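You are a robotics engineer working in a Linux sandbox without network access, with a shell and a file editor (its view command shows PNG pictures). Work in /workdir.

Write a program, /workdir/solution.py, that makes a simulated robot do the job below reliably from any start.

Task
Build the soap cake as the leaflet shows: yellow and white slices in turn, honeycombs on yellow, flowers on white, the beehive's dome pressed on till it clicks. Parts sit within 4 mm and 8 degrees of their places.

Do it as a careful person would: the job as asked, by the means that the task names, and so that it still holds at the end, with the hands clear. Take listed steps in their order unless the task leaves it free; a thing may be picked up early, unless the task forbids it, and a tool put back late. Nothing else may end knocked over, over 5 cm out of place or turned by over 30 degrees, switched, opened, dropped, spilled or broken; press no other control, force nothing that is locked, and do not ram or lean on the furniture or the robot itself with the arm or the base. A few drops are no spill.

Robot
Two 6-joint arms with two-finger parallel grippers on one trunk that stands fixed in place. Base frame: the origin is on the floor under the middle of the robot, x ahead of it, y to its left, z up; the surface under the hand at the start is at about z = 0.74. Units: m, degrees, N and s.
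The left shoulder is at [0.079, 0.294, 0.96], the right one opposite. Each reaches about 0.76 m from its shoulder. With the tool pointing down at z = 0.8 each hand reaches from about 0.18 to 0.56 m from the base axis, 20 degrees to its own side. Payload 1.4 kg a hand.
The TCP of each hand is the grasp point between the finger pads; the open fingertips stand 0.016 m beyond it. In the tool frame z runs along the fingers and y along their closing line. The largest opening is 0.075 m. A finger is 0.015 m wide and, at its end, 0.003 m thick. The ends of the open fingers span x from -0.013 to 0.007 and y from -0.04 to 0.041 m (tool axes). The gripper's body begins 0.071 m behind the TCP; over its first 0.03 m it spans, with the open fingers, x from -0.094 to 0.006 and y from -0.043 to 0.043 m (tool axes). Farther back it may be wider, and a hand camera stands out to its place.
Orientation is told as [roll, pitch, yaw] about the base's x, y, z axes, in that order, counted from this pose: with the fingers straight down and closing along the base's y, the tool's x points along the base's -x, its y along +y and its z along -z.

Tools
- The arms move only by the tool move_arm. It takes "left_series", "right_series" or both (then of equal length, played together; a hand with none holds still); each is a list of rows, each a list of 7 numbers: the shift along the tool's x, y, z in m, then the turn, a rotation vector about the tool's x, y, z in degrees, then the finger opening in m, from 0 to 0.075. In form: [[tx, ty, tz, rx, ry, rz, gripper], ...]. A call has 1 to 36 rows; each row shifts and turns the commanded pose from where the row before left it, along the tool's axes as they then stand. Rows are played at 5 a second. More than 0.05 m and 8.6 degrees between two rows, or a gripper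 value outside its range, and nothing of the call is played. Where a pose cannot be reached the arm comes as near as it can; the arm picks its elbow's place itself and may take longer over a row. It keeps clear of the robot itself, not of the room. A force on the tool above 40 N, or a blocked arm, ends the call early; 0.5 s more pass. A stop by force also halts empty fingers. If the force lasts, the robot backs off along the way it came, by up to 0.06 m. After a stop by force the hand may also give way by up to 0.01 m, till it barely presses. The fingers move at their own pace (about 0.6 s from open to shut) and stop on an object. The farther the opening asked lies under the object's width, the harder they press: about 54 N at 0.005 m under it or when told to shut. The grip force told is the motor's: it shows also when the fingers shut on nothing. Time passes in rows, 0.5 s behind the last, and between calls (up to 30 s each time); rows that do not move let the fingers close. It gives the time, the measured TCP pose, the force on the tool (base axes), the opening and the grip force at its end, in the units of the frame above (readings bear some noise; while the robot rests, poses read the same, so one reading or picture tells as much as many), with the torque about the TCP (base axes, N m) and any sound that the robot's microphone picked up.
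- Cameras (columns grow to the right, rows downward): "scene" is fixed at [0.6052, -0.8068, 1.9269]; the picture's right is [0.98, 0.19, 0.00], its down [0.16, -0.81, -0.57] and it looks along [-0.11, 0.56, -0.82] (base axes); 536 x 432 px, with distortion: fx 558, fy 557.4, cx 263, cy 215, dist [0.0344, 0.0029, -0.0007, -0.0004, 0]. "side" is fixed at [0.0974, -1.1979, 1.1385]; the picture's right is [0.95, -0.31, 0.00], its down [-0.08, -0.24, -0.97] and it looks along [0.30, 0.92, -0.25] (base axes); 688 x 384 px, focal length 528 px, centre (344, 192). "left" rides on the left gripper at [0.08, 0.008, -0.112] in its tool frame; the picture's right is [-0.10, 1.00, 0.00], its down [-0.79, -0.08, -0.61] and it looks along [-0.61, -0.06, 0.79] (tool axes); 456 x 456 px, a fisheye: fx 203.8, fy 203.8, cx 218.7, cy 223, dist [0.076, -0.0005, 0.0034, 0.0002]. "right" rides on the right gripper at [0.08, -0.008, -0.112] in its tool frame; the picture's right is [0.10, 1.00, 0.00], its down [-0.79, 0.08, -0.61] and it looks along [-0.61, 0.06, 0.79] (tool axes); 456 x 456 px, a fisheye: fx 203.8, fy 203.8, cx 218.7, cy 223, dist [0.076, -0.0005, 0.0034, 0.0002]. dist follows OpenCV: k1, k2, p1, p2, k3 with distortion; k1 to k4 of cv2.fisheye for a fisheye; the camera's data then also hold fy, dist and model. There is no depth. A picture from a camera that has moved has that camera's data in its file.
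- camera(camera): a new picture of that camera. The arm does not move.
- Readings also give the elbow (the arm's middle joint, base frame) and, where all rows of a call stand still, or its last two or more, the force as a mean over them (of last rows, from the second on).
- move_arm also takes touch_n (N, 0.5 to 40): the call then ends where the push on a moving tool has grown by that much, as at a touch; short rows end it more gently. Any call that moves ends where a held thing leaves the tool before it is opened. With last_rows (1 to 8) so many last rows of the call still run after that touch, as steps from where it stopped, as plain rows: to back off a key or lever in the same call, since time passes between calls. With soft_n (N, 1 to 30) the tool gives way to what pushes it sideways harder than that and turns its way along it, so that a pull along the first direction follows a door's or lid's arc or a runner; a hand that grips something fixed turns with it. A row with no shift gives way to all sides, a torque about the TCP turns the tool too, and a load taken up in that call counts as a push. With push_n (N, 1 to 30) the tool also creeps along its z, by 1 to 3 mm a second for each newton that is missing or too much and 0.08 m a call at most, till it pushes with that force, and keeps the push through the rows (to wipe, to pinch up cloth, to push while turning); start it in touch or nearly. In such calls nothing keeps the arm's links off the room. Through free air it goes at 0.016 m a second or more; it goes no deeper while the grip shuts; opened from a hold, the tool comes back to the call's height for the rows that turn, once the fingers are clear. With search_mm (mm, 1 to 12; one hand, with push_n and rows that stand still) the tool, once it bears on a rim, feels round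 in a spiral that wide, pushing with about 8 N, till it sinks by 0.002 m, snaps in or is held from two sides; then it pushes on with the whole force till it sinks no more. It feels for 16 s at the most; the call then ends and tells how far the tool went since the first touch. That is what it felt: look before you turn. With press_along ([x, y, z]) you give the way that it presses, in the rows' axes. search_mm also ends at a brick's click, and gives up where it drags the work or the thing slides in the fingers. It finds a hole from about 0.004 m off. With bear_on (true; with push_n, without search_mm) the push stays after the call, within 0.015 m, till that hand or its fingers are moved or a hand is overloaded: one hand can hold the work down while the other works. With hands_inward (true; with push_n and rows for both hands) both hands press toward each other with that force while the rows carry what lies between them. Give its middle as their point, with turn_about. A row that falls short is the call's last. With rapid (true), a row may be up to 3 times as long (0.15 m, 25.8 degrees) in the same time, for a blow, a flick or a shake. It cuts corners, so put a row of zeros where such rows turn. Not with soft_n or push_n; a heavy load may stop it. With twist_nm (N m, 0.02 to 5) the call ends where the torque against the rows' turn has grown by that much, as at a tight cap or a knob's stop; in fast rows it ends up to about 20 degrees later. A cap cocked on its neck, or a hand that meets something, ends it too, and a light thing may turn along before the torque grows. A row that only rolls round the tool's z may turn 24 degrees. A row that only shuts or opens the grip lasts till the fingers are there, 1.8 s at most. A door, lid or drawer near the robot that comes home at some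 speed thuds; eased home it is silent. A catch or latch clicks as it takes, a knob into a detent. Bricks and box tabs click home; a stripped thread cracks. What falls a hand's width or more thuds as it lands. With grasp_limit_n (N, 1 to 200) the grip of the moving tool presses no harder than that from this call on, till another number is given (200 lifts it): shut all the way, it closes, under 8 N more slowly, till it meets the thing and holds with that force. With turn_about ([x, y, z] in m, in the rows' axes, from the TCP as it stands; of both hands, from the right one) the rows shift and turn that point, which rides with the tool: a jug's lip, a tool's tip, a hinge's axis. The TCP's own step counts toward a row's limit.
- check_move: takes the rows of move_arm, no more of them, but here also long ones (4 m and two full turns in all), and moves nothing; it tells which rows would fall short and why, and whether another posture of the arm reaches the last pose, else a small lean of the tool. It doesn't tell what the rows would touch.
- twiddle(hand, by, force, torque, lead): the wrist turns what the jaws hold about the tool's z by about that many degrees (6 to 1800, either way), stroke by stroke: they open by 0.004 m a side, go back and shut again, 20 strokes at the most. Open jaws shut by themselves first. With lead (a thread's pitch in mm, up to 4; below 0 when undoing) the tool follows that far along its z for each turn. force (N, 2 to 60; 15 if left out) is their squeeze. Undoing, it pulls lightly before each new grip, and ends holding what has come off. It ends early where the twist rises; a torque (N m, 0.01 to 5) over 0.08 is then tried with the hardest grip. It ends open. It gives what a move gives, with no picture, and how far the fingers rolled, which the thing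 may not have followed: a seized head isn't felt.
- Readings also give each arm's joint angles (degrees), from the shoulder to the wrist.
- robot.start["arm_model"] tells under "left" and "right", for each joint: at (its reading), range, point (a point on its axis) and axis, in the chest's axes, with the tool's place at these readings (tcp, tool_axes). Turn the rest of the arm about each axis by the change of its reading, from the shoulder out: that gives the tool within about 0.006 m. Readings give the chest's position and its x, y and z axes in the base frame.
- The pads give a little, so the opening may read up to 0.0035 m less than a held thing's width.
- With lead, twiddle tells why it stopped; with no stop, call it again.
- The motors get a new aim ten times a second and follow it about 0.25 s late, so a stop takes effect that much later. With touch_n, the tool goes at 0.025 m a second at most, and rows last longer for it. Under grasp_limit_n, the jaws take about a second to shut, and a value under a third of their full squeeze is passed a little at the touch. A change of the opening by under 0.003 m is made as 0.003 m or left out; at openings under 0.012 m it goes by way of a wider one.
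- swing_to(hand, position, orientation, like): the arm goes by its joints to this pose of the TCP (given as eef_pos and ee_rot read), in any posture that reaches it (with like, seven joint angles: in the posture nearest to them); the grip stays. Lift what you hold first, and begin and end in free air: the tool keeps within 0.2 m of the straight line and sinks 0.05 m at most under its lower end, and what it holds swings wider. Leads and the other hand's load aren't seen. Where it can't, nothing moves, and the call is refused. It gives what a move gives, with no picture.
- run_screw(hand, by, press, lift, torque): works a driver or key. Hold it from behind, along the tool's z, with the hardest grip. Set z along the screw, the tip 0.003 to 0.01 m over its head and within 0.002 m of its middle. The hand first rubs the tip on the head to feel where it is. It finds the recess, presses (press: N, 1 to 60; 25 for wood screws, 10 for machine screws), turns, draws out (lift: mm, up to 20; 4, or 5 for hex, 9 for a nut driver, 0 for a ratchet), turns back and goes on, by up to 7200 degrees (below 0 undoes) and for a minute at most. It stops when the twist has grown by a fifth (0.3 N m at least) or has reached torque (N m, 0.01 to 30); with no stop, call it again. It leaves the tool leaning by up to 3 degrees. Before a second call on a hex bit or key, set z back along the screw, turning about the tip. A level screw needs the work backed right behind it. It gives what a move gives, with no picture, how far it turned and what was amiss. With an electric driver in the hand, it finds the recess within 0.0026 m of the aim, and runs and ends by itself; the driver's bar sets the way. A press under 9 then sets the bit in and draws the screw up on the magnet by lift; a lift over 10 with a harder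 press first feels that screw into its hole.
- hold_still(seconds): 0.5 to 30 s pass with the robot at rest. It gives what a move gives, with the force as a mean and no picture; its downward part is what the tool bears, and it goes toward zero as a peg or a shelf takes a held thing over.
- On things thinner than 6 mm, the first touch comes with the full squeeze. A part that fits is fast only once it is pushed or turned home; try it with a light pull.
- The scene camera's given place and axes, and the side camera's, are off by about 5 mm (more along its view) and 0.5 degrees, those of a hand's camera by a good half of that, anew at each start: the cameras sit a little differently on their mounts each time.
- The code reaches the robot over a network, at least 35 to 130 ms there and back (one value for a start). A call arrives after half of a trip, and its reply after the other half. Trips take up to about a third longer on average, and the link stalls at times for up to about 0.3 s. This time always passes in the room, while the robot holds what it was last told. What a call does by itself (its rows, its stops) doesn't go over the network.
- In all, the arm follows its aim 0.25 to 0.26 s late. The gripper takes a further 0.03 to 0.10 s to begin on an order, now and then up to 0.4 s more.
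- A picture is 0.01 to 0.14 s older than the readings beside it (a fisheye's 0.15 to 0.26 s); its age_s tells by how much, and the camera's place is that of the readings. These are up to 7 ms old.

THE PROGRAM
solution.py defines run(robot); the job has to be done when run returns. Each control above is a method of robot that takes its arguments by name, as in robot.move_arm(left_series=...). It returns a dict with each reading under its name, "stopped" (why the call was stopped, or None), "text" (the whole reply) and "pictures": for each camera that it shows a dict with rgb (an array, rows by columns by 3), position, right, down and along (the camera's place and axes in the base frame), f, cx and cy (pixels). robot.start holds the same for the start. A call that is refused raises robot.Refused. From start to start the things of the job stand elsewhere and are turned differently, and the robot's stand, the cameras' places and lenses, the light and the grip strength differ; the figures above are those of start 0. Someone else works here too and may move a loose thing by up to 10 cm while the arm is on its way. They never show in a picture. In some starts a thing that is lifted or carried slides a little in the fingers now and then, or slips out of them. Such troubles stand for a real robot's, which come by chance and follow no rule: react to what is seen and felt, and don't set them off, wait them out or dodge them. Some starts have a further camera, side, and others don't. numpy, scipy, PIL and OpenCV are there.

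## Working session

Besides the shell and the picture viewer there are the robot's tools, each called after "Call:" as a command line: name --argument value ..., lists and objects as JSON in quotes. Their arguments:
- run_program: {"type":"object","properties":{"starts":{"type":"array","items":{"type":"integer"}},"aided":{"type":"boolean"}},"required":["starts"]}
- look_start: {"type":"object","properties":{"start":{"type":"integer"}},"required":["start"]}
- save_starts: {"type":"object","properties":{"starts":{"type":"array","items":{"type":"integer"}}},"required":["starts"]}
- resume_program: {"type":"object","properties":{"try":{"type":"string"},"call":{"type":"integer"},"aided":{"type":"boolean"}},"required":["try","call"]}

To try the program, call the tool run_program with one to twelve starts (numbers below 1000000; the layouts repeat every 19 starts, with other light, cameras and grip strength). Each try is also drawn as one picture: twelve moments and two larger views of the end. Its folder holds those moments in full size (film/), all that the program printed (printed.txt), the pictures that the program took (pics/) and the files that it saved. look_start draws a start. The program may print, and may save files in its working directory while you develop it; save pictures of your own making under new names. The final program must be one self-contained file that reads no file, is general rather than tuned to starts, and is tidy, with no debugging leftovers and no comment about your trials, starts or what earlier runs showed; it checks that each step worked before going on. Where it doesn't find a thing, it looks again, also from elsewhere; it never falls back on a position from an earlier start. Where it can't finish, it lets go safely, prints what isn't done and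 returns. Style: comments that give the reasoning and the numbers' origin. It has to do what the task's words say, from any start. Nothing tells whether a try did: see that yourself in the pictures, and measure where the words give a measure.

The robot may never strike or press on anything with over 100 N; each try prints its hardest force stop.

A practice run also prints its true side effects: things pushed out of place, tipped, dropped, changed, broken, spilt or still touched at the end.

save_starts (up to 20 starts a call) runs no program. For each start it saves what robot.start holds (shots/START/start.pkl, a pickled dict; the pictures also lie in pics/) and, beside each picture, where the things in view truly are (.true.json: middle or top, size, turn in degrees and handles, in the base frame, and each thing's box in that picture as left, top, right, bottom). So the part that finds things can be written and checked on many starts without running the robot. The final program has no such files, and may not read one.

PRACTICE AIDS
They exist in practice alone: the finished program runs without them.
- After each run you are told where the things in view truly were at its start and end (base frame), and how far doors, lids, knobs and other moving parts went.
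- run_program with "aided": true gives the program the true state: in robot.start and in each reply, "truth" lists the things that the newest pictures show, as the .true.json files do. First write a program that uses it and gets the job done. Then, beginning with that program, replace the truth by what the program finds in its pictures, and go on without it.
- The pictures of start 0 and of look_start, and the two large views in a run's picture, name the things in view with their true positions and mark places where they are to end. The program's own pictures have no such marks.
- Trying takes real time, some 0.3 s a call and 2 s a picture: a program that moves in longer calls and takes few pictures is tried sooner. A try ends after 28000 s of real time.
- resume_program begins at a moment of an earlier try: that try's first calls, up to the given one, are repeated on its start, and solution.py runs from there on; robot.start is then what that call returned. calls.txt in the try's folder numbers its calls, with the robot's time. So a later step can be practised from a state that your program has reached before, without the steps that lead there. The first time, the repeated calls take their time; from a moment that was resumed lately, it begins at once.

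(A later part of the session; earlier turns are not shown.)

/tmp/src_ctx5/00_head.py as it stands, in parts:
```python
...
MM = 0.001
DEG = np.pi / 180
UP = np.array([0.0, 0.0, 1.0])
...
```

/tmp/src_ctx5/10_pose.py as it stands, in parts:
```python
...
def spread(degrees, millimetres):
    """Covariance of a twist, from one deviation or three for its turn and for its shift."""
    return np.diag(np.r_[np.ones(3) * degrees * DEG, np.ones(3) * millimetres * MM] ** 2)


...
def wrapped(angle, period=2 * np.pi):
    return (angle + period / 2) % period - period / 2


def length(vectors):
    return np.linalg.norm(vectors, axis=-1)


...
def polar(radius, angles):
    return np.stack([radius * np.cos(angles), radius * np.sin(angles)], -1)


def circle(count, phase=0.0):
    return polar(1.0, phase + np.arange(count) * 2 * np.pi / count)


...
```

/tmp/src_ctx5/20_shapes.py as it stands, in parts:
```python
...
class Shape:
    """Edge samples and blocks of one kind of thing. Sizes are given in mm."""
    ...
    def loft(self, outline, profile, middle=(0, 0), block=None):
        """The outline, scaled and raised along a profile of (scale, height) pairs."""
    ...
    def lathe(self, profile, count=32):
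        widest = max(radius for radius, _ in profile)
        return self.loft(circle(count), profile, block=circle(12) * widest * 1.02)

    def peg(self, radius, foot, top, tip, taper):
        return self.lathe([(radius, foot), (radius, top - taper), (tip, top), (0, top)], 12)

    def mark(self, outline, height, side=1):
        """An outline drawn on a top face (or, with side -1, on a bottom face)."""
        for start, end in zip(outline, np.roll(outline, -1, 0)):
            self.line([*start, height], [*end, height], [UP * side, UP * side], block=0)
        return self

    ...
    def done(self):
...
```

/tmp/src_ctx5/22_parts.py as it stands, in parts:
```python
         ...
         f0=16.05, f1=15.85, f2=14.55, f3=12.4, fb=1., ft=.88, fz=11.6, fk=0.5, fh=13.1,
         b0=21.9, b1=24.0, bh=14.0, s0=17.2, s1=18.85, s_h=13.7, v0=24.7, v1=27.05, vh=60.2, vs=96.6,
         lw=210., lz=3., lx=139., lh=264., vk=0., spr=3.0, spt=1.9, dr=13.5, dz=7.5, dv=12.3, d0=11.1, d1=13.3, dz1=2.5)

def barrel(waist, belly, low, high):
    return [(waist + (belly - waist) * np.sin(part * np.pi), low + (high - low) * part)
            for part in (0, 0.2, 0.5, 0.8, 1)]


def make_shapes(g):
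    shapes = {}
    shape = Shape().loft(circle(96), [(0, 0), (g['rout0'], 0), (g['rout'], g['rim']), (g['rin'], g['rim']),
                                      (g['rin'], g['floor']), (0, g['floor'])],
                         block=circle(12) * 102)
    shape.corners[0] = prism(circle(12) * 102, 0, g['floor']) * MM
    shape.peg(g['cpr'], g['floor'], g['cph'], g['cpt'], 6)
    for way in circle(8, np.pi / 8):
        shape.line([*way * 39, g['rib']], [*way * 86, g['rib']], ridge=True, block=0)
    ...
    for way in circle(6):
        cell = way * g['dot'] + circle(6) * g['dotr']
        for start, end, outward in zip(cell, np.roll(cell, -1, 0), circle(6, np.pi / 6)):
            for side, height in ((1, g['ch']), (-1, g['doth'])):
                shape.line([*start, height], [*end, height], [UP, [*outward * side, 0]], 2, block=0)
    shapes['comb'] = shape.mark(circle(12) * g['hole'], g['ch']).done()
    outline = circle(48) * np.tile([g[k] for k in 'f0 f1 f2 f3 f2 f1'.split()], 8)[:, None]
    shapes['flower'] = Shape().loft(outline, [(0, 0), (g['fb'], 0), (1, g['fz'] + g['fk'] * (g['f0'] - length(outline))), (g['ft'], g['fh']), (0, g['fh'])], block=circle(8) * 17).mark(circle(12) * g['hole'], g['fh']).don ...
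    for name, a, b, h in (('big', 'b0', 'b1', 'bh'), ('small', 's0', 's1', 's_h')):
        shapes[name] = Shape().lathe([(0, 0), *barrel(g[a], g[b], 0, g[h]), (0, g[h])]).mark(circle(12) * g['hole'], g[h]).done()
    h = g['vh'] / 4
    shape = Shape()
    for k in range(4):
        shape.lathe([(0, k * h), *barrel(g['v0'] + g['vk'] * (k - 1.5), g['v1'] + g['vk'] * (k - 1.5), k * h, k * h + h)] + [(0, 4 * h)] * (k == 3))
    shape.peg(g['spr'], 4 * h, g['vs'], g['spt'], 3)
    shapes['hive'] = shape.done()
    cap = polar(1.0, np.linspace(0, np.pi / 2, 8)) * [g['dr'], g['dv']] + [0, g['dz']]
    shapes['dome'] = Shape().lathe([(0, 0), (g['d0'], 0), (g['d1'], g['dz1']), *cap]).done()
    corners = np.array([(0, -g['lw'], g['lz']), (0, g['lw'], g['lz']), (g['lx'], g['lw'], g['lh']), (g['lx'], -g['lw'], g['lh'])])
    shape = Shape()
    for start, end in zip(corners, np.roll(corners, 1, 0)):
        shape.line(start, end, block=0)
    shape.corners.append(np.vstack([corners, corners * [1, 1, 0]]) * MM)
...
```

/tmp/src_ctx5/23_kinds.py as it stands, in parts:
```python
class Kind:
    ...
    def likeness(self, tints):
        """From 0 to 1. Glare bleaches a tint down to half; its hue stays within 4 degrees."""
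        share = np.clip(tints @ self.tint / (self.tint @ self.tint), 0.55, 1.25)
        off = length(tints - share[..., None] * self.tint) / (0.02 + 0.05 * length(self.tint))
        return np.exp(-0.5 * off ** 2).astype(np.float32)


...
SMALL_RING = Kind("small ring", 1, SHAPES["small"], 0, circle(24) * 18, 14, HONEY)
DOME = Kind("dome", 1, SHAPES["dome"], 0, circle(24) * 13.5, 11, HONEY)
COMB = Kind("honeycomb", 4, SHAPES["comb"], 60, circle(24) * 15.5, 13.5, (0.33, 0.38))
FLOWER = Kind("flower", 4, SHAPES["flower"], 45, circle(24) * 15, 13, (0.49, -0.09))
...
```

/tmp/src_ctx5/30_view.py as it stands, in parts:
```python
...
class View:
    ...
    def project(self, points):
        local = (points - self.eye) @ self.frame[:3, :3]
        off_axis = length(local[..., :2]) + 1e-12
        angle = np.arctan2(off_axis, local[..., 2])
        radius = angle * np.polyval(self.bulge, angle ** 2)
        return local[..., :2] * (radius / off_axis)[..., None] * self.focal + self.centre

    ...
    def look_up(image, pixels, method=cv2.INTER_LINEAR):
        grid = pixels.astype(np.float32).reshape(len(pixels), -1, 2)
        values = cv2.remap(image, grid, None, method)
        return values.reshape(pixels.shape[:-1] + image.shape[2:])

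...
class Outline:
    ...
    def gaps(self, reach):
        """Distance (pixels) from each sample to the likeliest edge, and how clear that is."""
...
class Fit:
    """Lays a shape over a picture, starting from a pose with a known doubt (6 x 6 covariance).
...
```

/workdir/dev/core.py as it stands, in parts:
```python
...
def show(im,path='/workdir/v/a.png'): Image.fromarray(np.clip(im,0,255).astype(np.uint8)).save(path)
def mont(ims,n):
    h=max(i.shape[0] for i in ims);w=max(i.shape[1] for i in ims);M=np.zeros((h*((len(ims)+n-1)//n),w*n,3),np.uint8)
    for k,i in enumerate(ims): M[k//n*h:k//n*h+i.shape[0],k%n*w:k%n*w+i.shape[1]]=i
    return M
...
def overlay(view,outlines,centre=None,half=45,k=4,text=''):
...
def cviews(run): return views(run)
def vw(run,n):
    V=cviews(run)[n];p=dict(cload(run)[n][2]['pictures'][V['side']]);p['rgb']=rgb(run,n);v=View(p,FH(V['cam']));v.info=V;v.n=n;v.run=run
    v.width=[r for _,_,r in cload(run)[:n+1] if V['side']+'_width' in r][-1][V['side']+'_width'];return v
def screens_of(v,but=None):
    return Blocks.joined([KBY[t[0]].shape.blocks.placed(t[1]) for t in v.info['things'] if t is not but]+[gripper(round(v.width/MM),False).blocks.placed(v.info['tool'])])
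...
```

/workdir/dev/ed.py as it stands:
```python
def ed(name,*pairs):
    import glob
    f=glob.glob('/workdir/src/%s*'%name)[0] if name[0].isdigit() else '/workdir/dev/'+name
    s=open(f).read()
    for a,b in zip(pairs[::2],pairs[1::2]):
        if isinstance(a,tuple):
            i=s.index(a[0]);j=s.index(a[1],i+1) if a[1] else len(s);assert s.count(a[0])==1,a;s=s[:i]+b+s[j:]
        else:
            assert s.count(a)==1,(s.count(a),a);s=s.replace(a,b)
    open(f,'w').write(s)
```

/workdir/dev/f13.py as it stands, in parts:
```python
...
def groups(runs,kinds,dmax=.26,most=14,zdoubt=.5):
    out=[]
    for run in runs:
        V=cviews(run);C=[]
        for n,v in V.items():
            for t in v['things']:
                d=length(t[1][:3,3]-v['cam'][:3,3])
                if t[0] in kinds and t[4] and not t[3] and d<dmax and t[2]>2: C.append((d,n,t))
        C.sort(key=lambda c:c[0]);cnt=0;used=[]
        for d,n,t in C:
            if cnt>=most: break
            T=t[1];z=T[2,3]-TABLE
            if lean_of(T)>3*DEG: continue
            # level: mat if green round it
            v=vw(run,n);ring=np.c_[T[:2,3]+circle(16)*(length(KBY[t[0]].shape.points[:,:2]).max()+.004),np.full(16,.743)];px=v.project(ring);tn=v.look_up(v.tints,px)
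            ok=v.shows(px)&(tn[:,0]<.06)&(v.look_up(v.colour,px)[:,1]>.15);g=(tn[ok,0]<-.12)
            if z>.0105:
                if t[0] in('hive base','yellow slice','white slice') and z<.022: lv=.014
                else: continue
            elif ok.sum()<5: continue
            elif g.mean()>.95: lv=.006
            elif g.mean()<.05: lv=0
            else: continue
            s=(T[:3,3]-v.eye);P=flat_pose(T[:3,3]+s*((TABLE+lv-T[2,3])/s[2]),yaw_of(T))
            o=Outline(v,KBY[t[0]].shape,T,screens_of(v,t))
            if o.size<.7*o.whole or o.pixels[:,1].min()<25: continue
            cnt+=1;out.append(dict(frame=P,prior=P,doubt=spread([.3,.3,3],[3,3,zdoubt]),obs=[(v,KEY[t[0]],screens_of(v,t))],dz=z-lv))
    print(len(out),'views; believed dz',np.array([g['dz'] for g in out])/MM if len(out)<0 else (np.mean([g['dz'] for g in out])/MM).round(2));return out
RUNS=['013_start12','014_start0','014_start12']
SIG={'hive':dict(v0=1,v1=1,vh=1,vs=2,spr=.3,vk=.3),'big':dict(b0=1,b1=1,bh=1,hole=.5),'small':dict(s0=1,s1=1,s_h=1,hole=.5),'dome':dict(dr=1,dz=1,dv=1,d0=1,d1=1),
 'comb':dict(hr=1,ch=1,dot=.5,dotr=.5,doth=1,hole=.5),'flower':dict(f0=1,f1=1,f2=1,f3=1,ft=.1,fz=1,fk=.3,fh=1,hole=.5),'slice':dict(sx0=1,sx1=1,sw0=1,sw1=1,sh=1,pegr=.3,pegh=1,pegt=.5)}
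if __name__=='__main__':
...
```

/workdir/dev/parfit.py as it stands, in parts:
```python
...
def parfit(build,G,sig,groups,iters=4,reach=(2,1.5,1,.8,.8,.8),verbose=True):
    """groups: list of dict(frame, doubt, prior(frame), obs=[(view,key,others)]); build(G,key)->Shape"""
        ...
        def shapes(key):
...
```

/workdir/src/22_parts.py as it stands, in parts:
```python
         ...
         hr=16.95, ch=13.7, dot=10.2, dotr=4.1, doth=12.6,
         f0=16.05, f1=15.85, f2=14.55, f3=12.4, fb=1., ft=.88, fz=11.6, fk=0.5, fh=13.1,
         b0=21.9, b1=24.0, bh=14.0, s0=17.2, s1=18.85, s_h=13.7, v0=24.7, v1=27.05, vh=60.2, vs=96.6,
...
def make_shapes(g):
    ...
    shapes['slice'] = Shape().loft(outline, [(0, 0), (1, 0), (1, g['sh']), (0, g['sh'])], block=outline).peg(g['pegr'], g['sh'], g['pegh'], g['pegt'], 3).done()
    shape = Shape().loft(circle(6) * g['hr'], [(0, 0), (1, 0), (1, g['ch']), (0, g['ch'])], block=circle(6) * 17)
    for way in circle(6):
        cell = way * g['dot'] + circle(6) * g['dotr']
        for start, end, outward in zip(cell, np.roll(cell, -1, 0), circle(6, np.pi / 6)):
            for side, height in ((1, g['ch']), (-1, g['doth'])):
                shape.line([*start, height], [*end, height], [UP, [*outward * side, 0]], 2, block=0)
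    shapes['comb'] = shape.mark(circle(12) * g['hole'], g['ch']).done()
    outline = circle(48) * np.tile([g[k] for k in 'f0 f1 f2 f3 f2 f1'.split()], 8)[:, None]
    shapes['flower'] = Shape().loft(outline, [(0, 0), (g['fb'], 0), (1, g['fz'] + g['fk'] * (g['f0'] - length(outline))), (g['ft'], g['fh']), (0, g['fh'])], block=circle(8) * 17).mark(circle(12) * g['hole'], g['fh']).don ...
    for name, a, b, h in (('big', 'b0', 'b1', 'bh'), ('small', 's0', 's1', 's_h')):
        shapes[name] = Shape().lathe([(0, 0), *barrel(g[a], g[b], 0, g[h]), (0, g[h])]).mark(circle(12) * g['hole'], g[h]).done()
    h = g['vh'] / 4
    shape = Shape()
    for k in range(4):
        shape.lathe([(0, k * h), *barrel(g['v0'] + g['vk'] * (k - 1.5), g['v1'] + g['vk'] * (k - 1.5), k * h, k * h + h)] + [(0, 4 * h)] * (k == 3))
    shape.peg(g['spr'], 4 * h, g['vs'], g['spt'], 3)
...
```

View /workdir/v/a.png

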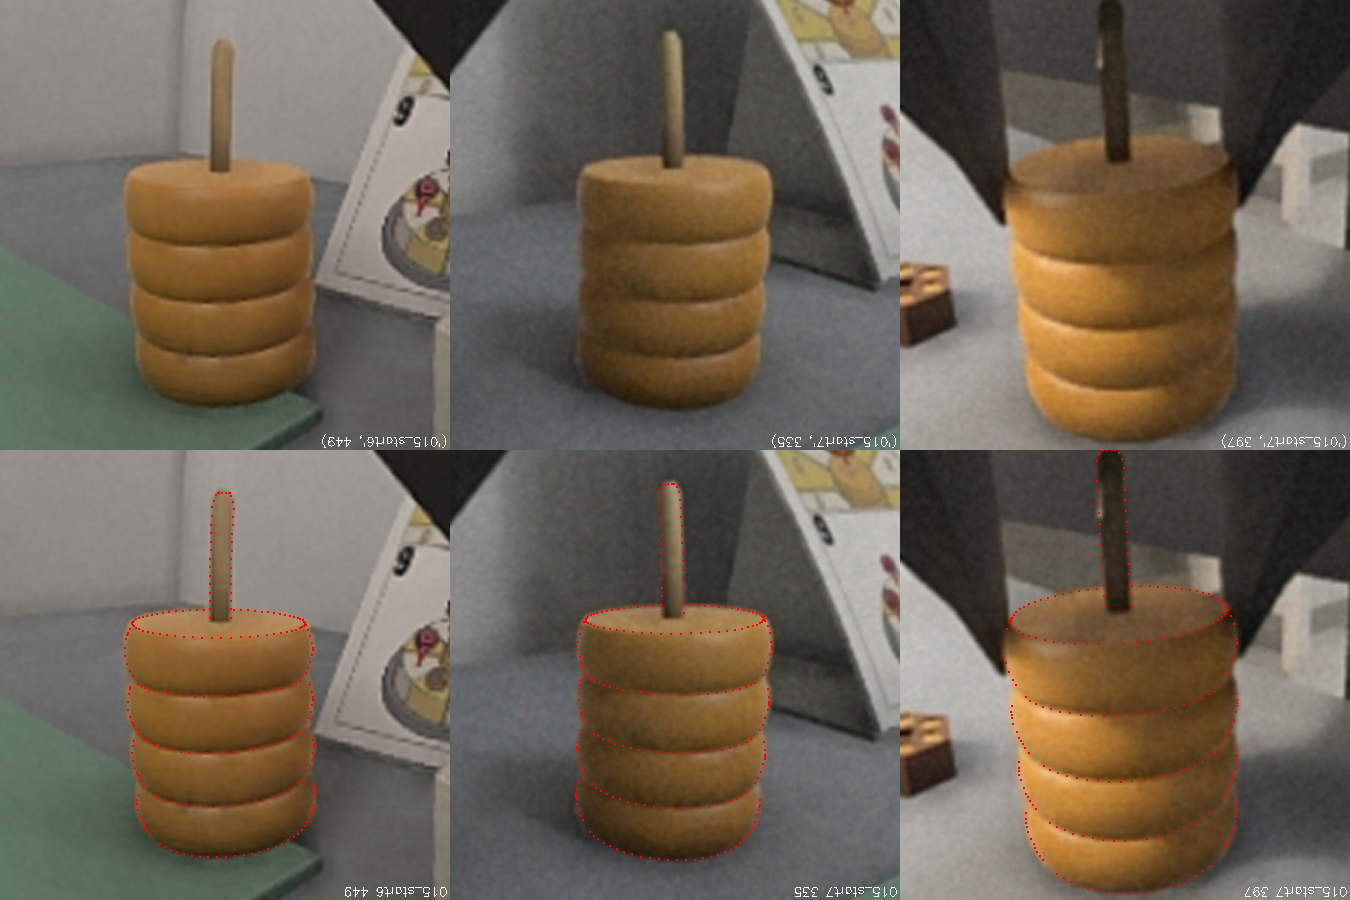

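```bash
cd /workdir/dev && cat parfit.py setg.py && python - <<'E'
from ed import ed
ed('22',
"b0=21.9, b1=24.0, bh=14.0, s0=17.2, s1=18.85, s_h=13.7, v0=24.7, v1=27.05, vh=60.2, vs=96.6,",
"b1=24.0, bh=14.0, ba=2.5, bb=3.5, s1=18.85, s_h=14.0, sa=2.5, sb=3.5, v1=27.05, va=2.5, vb=3.5, vh=60.0, vs=96.6,",
('def barrel','def make_shapes'),
'''def pillow(radius, low, high, inward, upward):
    """Profile of a disc whose two edges are rounded by so much."""
    arc = polar(1.0, np.linspace(0, np.pi / 2, 4)) * [inward, upward] - [inward, upward]
    return [(0, low), *(arc[::-1] * [1, -1] + [radius, low]), *(arc + [radius, high]), (0, high)]


''',
("    for name, a, b, h in","    shape.peg(g['spr']"),
'''    for name, r, h, a, b in (('big', 'b1', 'bh', 'ba', 'bb'), ('small', 's1', 's_h', 'sa', 'sb')):
        shapes[name] = Shape().lathe(pillow(g[r], 0, g[h], g[a], g[b])).mark(circle(12) * g['hole'], g[h]).done()
    h = g['vh'] / 4
    shape = Shape()
    for k in range(4):
        shape.lathe(pillow(g['v1'], k * h, k * h + h, g['va'], g['vb']))
''')
ed('f13.py',"RUNS=['013_start12','014_start0','014_start12']","RUNS=['015_start%d'%k for k in (4,6,7,9,14)]",
"'hive':dict(v0=1,v1=1,vh=1,vs=2,spr=.3,vk=.3),'big':dict(b0=1,b1=1,bh=1,hole=.5),'small':dict(s0=1,s1=1,s_h=1,hole=.5)",
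"'hive':dict(va=1,vb=1,v1=1,vh=1,vs=2,spr=.3),'big':dict(ba=1,bb=1,b1=1,bh=1,hole=.5),'small':dict(sa=1,sb=1,s1=1,s_h=1,hole=.5)","most=8","most=6")
E
(timeout 550 python f13.py hive > /tmp/o1 2>&1 & timeout 550 python f13.py big small > /tmp/o2 2>&1; wait); cat /tmp/o1 /tmp/o2
```

```text
from core import *
def parfit(build,G,sig,groups,iters=4,reach=(2,1.5,1,.8,.8,.8),verbose=True):
    """groups: list of dict(frame, doubt, prior(frame), obs=[(view,key,others)]); build(G,key)->Shape"""
    names=list(sig);G0=dict(G)
    for it in range(iters):
        cache={}
        def shapes(key):
            if key not in cache:
                S=build(G,key);D=[]
                for n in names:
                    for e in (1e-4,-1e-4):
                        S2=build({**G,n:G[n]+e},key)
                        if S2.points.shape==S.points.shape: D.append((S2.points-S.points)/e);break
                    else: D.append(S.points*0)
                cache[key]=S,np.array(D)
            return cache[key]
        A=np.diag([1/sig[n]**2 for n in names]);b=A@np.array([G0[n]-G[n] for n in names]);keep=[];sc=[]
        for g in groups:
            Hn=np.zeros((6+len(names),)*2);bn=np.zeros(6+len(names));P=np.linalg.inv(g['doubt']);Hn[:6,:6]=P;bn[:6]=P@twist_between(g['frame'],g['prior'])
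            for v,key,others,*rel in g['obs']:
                S,D=shapes(key);X=g['frame']@rel[0] if rel else g['frame'];o=Outline(v,S,X,others)
                if o.size<20: continue
                r=reach[min(it,len(reach)-1)];gaps,clear=o.gaps(r);w=o.weights*clear/(1+(gaps/(.6*r))**2)**2*o.WORTH/o.BLUR**2/np.sqrt(150*o.size)
                R=o.rates(g['frame'][:3,3]);J=np.hstack([R,np.einsum('pnk,nk->np',D[:,o.index]@X[:3,:3].T,R[:,3:])])
                Hn+=J.T*w@J;bn+=J.T@(w*gaps);sc.append(o.weights@(clear*np.exp(-gaps**2))/o.weights.sum())
            K=np.linalg.solve(Hn[:6,:6],np.c_[Hn[:6,6:],bn[:6]]);A+=Hn[6:,6:]-Hn[6:,:6]@K[:,:-1];b+=bn[6:]-Hn[6:,:6]@K[:,-1];keep.append(K)
        d=np.linalg.solve(A,b)
        for n,x in zip(names,d): G[n]+=x
        for g,K in zip(groups,keep): g['frame']=nudged(g['frame'],K[:,-1]-K[:,:-1]@d)
        if verbose: print('score %.3f'%np.mean(sc),end='; ')
    sd=np.sqrt(np.diag(np.linalg.inv(A)))
    print({n:'%.2f(%.2f)'%(G[n],s) for n,s in zip(names,sd)})
    return G
import re,sys
s=open('/workdir/src/22_parts.py').read()
for a in sys.argv[1:]:
    k,v=a.split('=');s,n=re.subn(r'(?<=[ (])%s=[-\d.]+'%k,f'{k}={v}',s,count=1);assert n,k
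open('/workdir/src/22_parts.py','w').write(s)
hive {'va': 2.5, 'vb': 3.5, 'v1': 27.05, 'vh': 60.0, 'vs': 96.6, 'spr': 3.0}
3 views; believed dz -0.83
score 0.577; score 0.685; score 0.694; score 0.693; score 0.693; {'va': '2.04(0.30)', 'vb': '4.14(0.71)', 'v1': '26.56(0.14)', 'vh': '59.83(0.21)', 'vs': '96.78(0.48)', 'spr': '3.13(0.09)'}
big {'ba': 2.5, 'bb': 3.5, 'b1': 24.0, 'bh': 14.0, 'hole': 3.4}
20 views; believed dz -0.04
score 0.698; score 0.846; score 0.860; score 0.859; score 0.857; {'ba': '2.30(0.15)', 'bb': '4.92(0.42)', 'b1': '23.67(0.06)', 'bh': '14.06(0.14)', 'hole': '3.40(0.06)'}
small {'sa': 2.5, 'sb': 3.5, 's1': 18.85, 's_h': 14.0, 'hole': 3.4}
11 views; believed dz -0.39
score 0.748; score 0.888; score 0.897; score 0.896; score 0.895; {'sa': '2.20(0.20)', 'sb': '4.54(0.54)', 's1': '18.56(0.08)', 's_h': '14.01(0.16)', 'hole': '3.47(0.08)'}
```

```bash
cd /workdir/dev && python setg.py ba=2.3 bb=4.8 b1=23.7 sa=2.2 sb=4.6 s1=18.6 va=2.2 vb=4.5 v1=26.65 spr=3.1 && for r in 4 6 7 9 14; do awk '/FETCH/{k=$3" "$4; for(i=1;i<=NF;i++) if($i=="w") w=$(i+1)} /fingers 0.0/{print k, w, $5, $6}' ../runs/015_start$r/trace.txt; done | sed 's/ \[[-0-9]*//' | sort | uniq -c | awk '{printf "%s | ", $0} END{print ""}' | tr -s ' '; sed -i 's/if z>.0105:/if z>.0105 and t[0]!="hive base" or .0105<z<.022:/; s/ok.sum()<5/ok.sum()<4/' f13.py; python - <<'E'
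from f13 import *
gs=groups(RUNS+['015_start0'],['hive base'],dmax=.3,most=6)
parfit(build,dict(G),SIG['hive'],gs,iters=5)
E
```

```text
 1 big ring 48 45.2, 59 | 2 big ring 48 45.6, 54 | 1 big ring 48 45.6, 55 | 1 big ring 48 46.6, 55 | 1 big ring 48 46.7, 54 | 2 big ring 48 46.8, 50 | 1 dome 27 0.0, 36 | 1 dome 27 25.0, 59 | 1 dome 27 25.1, 54 | 1 dome 27 25.6, 49 | 1 dome 27 25.6, 50 | 1 dome 27 25.7, 55 | 1 dome 27 25.8, 54 | 1 dome 27 28.4, 55 | 3 flower 30 28.9, 54 | 3 flower 30 28.9, 59 | 1 flower 30 29.0, 54 | 3 flower 30 29.0, 55 | 5 flower 30 29.1, 54 | 1 flower 30 29.2, 54 | 2 flower 30 29.3, 59 | 1 hive base 54 52.6, 59 | 1 hive base 54 52.8, 54 | 1 hive base 54 52.9, 50 | 2 hive base 54 52.9, 53 | 1 hive base 54 52.9, 54 | 1 honeycomb 30 28.3, 55 | 3 honeycomb 30 28.5, 59 | 1 honeycomb 30 28.5, 60 | 4 honeycomb 30 28.6, 50 | 10 honeycomb 30 28.6, 54 | 4 honeycomb 30 28.6, 55 | 1 small ring 38 36.2, 54 | 1 small ring 38 36.3, 50 | 1 small ring 38 36.5, 54 | 1 small ring 38 36.6, 54 | 1 small ring 38 36.7, 54 | 1 small ring 38 36.7, 56 | 2 small ring 38 36.7, 59 | 1 white slice 55 53.8, 58 | 1 white slice 55 53.8, 59 | 4 white slice 55 54.0, 54 | 4 white slice 55 54.0, 55 | 1 white slice 55 54.0, 56 | 1 white slice 55 54.1, 53 | 1 white slice 55 54.1, 54 | 3 white slice 55 54.2, 50 | 1 white slice 55 54.2, 59 | 1 white slice 55 54.4, 50 | 1 white slice 6 4.6, 54 | 1 white slice 6 4.8, 50 | 2 white slice 6 4.8, 55 | 4 white slice 6 4.9, 54 | 2 white slice 6 5.1, 59 | 1 yellow slice 55 53.8, 59 | 2 yellow slice 55 54.0, 54 | 2 yellow slice 55 54.0, 55 | 1 yellow slice 55 54.1, 54 | 1 yellow slice 55 54.2, 51 | 5 yellow slice 55 54.2, 54 | 3 yellow slice 55 54.2, 55 | 5 yellow slice 55 54.2, 59 | 3 yellow slice 55 54.3, 54 | 3 yellow slice 55 54.4, 50 | 1 yellow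 slice 55 54.4, 51 | 2 yellow slice 6 4.8, 50 | 2 yellow slice 6 4.8, 55 | 1 yellow slice 6 4.9, 54 | 
4 views; believed dz -0.8
score 0.655; score 0.691; score 0.696; score 0.696; score 0.695; {'va': '1.78(0.28)', 'vb': '4.97(0.82)', 'v1': '26.44(0.13)', 'vh': '59.91(0.20)', 'vs': '96.89(0.39)', 'spr': '3.10(0.09)'}
```

```bash
cd /workdir/dev && python setg.py v1=26.6 va=2.0 vb=4.7 vs=96.8 && python - <<'E'
from core import *
ims=[]
for K in ('flower','honeycomb'):
  C=[]
  for r in ['015_start%d'%k for k in (4,6,7,14)]:
    V=cviews(r)
    for n,v in V.items():
        for t in v['things']:
            if t[0]==K and t[4] and not t[3]:
                s=t[1][:3,3]-v['cam'][:3,3];d=length(s);el=np.arcsin(-s[2]/d)/DEG
                if d<.17: C.append((d,el,r,n,t))
  C.sort(key=lambda c:c[0]);D=sorted(C[:len(C)//3],key=lambda c:c[1])
  for c in (C[0],D[0],D[len(D)//2],D[-1]):
    v=vw(c[2],c[3]);p=v.project(c[4][1][:3,3]+UP*.007)
    ims.append(overlay(v,[],p,33,5,'%s %d el%d'%(c[2][4:],c[3],c[1]))[::-1,::-1])
show(mont(ims,4))
E
```

```text
(no output)
```

View /workdir/v/a.png

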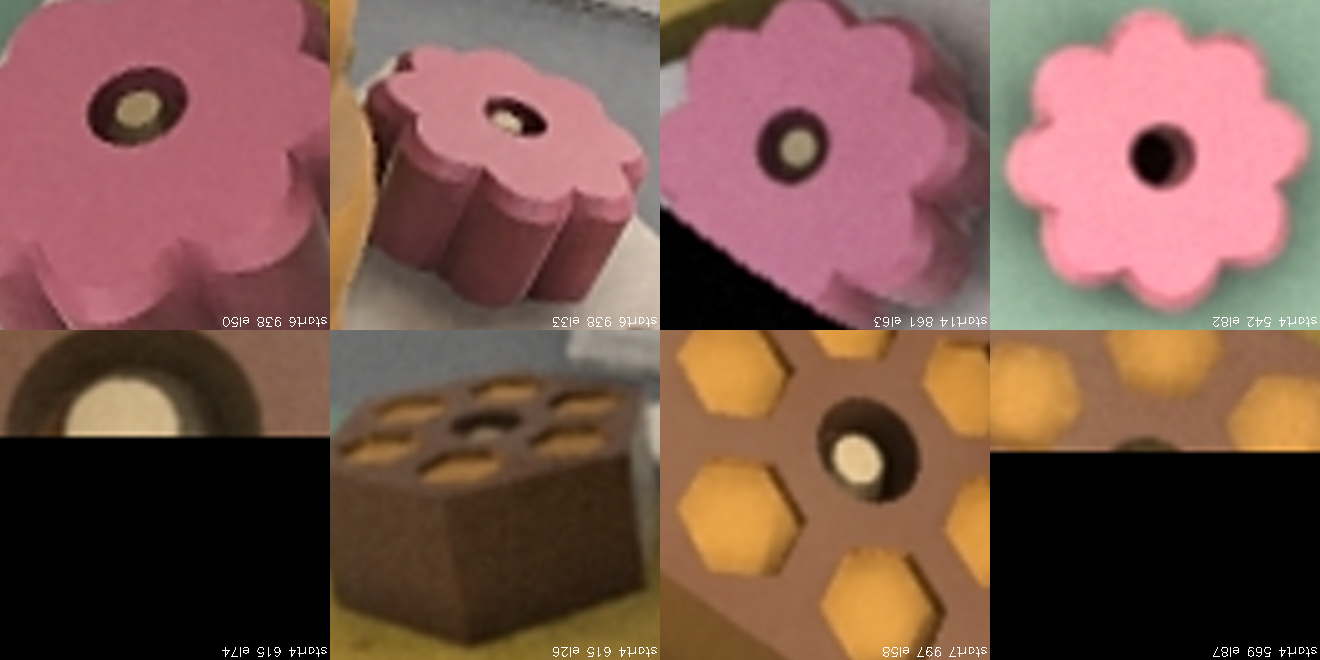

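```bash
cd /workdir/dev && cat > f14.py <<'E'
from f13 import *
import collections
def samples(K,runs=(0,4,6,7,9,14),dmax=.22,most=8,seed=0):
    out=[];rng=np.random.default_rng(seed)
    for r in ['015_start%d'%k for k in runs]:
        V=cviews(r);C=[(n,t) for n,v in V.items() for t in v['things'] if t[0]==K and t[4] and .1<length(t[1][:3,3]-v['cam'][:3,3])<dmax]
        for i in rng.permutation(len(C))[:most]:
            v=vw(r,C[i][0]);t=[t for t in v.info['things'] if t is C[i][1]][0];out.append((v,t,screens_of(v,t)))
    return out
if __name__=='__main__':
  A=collections.defaultdict(lambda:np.zeros(3))
  for v,t,sc in samples('flower'):
    f=Fit(v,FLOWER.shape,t[1],spread(2,1.5),sc,FLOWER.period)
    if f.share<.6: continue
    o=f.outline;g,c=o.gaps(.8);S=FLOWER.shape
    for i,w,gg,cc in zip(o.index,o.weights,g,c):
        p=S.points[i]/MM;vert=abs(S.steps[i,2])>.5*length(S.steps[i]);key=('vert' if vert else 'ring', 'hole' if length(p[:2])<5 else 'bot' if p[2]<.1 else 'top' if p[2]>13 else 'cham' if p[2]>11.4 else 'side',int(S.need[i]))
        A[key]+=[w,w*cc*np.exp(-gg**2),w*cc]
  T=sum(a[0] for a in A.values())
  for k,a in sorted(A.items()): print(k,'%.2f'%(a[0]/T),'match %.2f clear %.2f'%(a[1]/a[0],a[2]/a[0]))
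  for K in (COMB,DOME,SMALL_RING):
    R=[]
    for v,t,sc in samples(K.name,dmax=.35,most=6):
      f=Fit(v,K.shape,t[1],spread(2,1.5),sc,K.period)
      if f.share<.6: continue
      m=f.outline.pixels.mean(0);ins=m+(f.outline.pixels-m)*np.array([.45,.8])[:,None,None];tn=v.look_up(v.tints,ins).reshape(-1,2);R.append(np.r_[tn.mean(0),np.percentile(tn[:,1],[10,90]),COMB.likeness(tn.mean(0)),DOME.likeness(tn.mean(0)),K.likeness(tn).mean()])
    print(K.name,len(R));print(np.percentile(R,[0,10,50,90,100],axis=0))
E
python f14.py
```

```text
('ring', 'bot', 1) 0.19 match 0.60 clear 0.78
('ring', 'cham', 1) 0.35 match 0.74 clear 0.93
('ring', 'hole', 1) 0.09 match 0.84 clear 0.99
('ring', 'top', 0) 0.01 match 0.90 clear 0.95
('ring', 'top', 1) 0.10 match 0.55 clear 0.90
('vert', 'cham', 0) 0.00 match 0.86 clear 0.94
('vert', 'cham', 2) 0.01 match 0.25 clear 0.59
('vert', 'side', 0) 0.21 match 0.59 clear 0.80
('vert', 'side', 2) 0.05 match 0.42 clear 0.64
honeycomb 31
[[0.21 0.17 0.09 0.24 0.47 0.   0.34]
 [0.28 0.31 0.21 0.36 0.53 0.07 0.39]
 [0.34 0.39 0.28 0.53 0.98 0.13 0.47]
 [0.36 0.47 0.31 0.66 1.   0.22 0.78]
 [0.4  0.53 0.37 0.75 1.   0.36 0.83]]
dome 33
[[0.29 0.43 0.31 0.52 0.   0.23 0.31]
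 [0.3  0.5  0.38 0.59 0.   0.6  0.56]
 [0.33 0.65 0.52 0.77 0.   0.94 0.79]
 [0.36 0.71 0.59 0.84 0.09 1.   0.92]
 [0.37 0.74 0.64 0.88 0.79 1.   0.96]]
small ring 20
[[0.09 0.23 0.14 0.6  0.   0.04 0.16]
 [0.29 0.49 0.28 0.66 0.   0.72 0.64]
 [0.33 0.6  0.52 0.73 0.   0.98 0.89]
 [0.36 0.73 0.62 0.82 0.08 1.   0.95]
 [0.37 0.77 0.67 0.86 0.13 1.   0.97]]
```

```bash
cd /workdir/dev && python - <<'E'
from ed import ed
ed('22',"f0=16.05, f1=15.85, f2=14.55, f3=12.4, fb=1., ft=.88, fz=11.6, fk=0.5, fh=13.1,","fc=11.2, fr=4.9, ft=.92, fz=12.4, fh=14.0,",
("    outline = circle(48)","    for name, r, h"),
'''    angles = np.arange(48) * np.pi / 24
    off = wrapped(angles, np.pi / 4)
    outline = polar(g['fc'] * np.cos(off) + np.sqrt(g['fr'] ** 2 - (g['fc'] * np.sin(off)) ** 2), angles)
    shapes['flower'] = Shape().loft(outline, [(0, 0), (1, 0), (1, g['fz']), (g['ft'], g['fh']), (0, g['fh'])], block=circle(8) * 17).mark(circle(12) * g['hole'], g['fh']).done()
''')
ed('f13.py',"dict(f0=1,f1=1,f2=1,f3=1,ft=.1,fz=1,fk=.3,fh=1,hole=.5)","dict(fc=1,fr=1,ft=.1,fz=1,fh=1)")
E
(python f13.py flower > /tmp/o1 2>&1 & python f13.py dome comb > /tmp/o2 2>&1; wait); cat /tmp/o1 /tmp/o2
```

```text
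flower {'fc': 11.2, 'fr': 4.9, 'ft': 0.92, 'fz': 12.4, 'fh': 14.0}
28 views; believed dz 0.59
score 0.544; score 0.655; score 0.662; score 0.661; score 0.661; {'fc': '11.39(0.06)', 'fr': '4.89(0.05)', 'ft': '0.91(0.00)', 'fz': '11.35(0.14)', 'fh': '12.97(0.07)'}
dome {'dr': 13.5, 'dz': 7.5, 'dv': 12.3, 'd0': 11.1, 'd1': 13.3}
8 views; believed dz -0.32
score 0.794; score 0.838; score 0.841; score 0.836; score 0.833; {'dr': '13.46(0.09)', 'dz': '8.36(0.39)', 'dv': '11.81(0.49)', 'd0': '11.05(0.42)', 'd1': '13.00(0.14)'}
comb {'hr': 16.95, 'ch': 13.7, 'dot': 10.2, 'dotr': 4.1, 'doth': 12.6, 'hole': 3.4}
30 views; believed dz -0.01
score 0.755; score 0.802; score 0.805; score 0.804; score 0.803; {'hr': '17.00(0.03)', 'ch': '13.79(0.05)', 'dot': '10.20(0.03)', 'dotr': '4.07(0.02)', 'doth': '12.76(0.05)', 'hole': '3.53(0.04)'}
```

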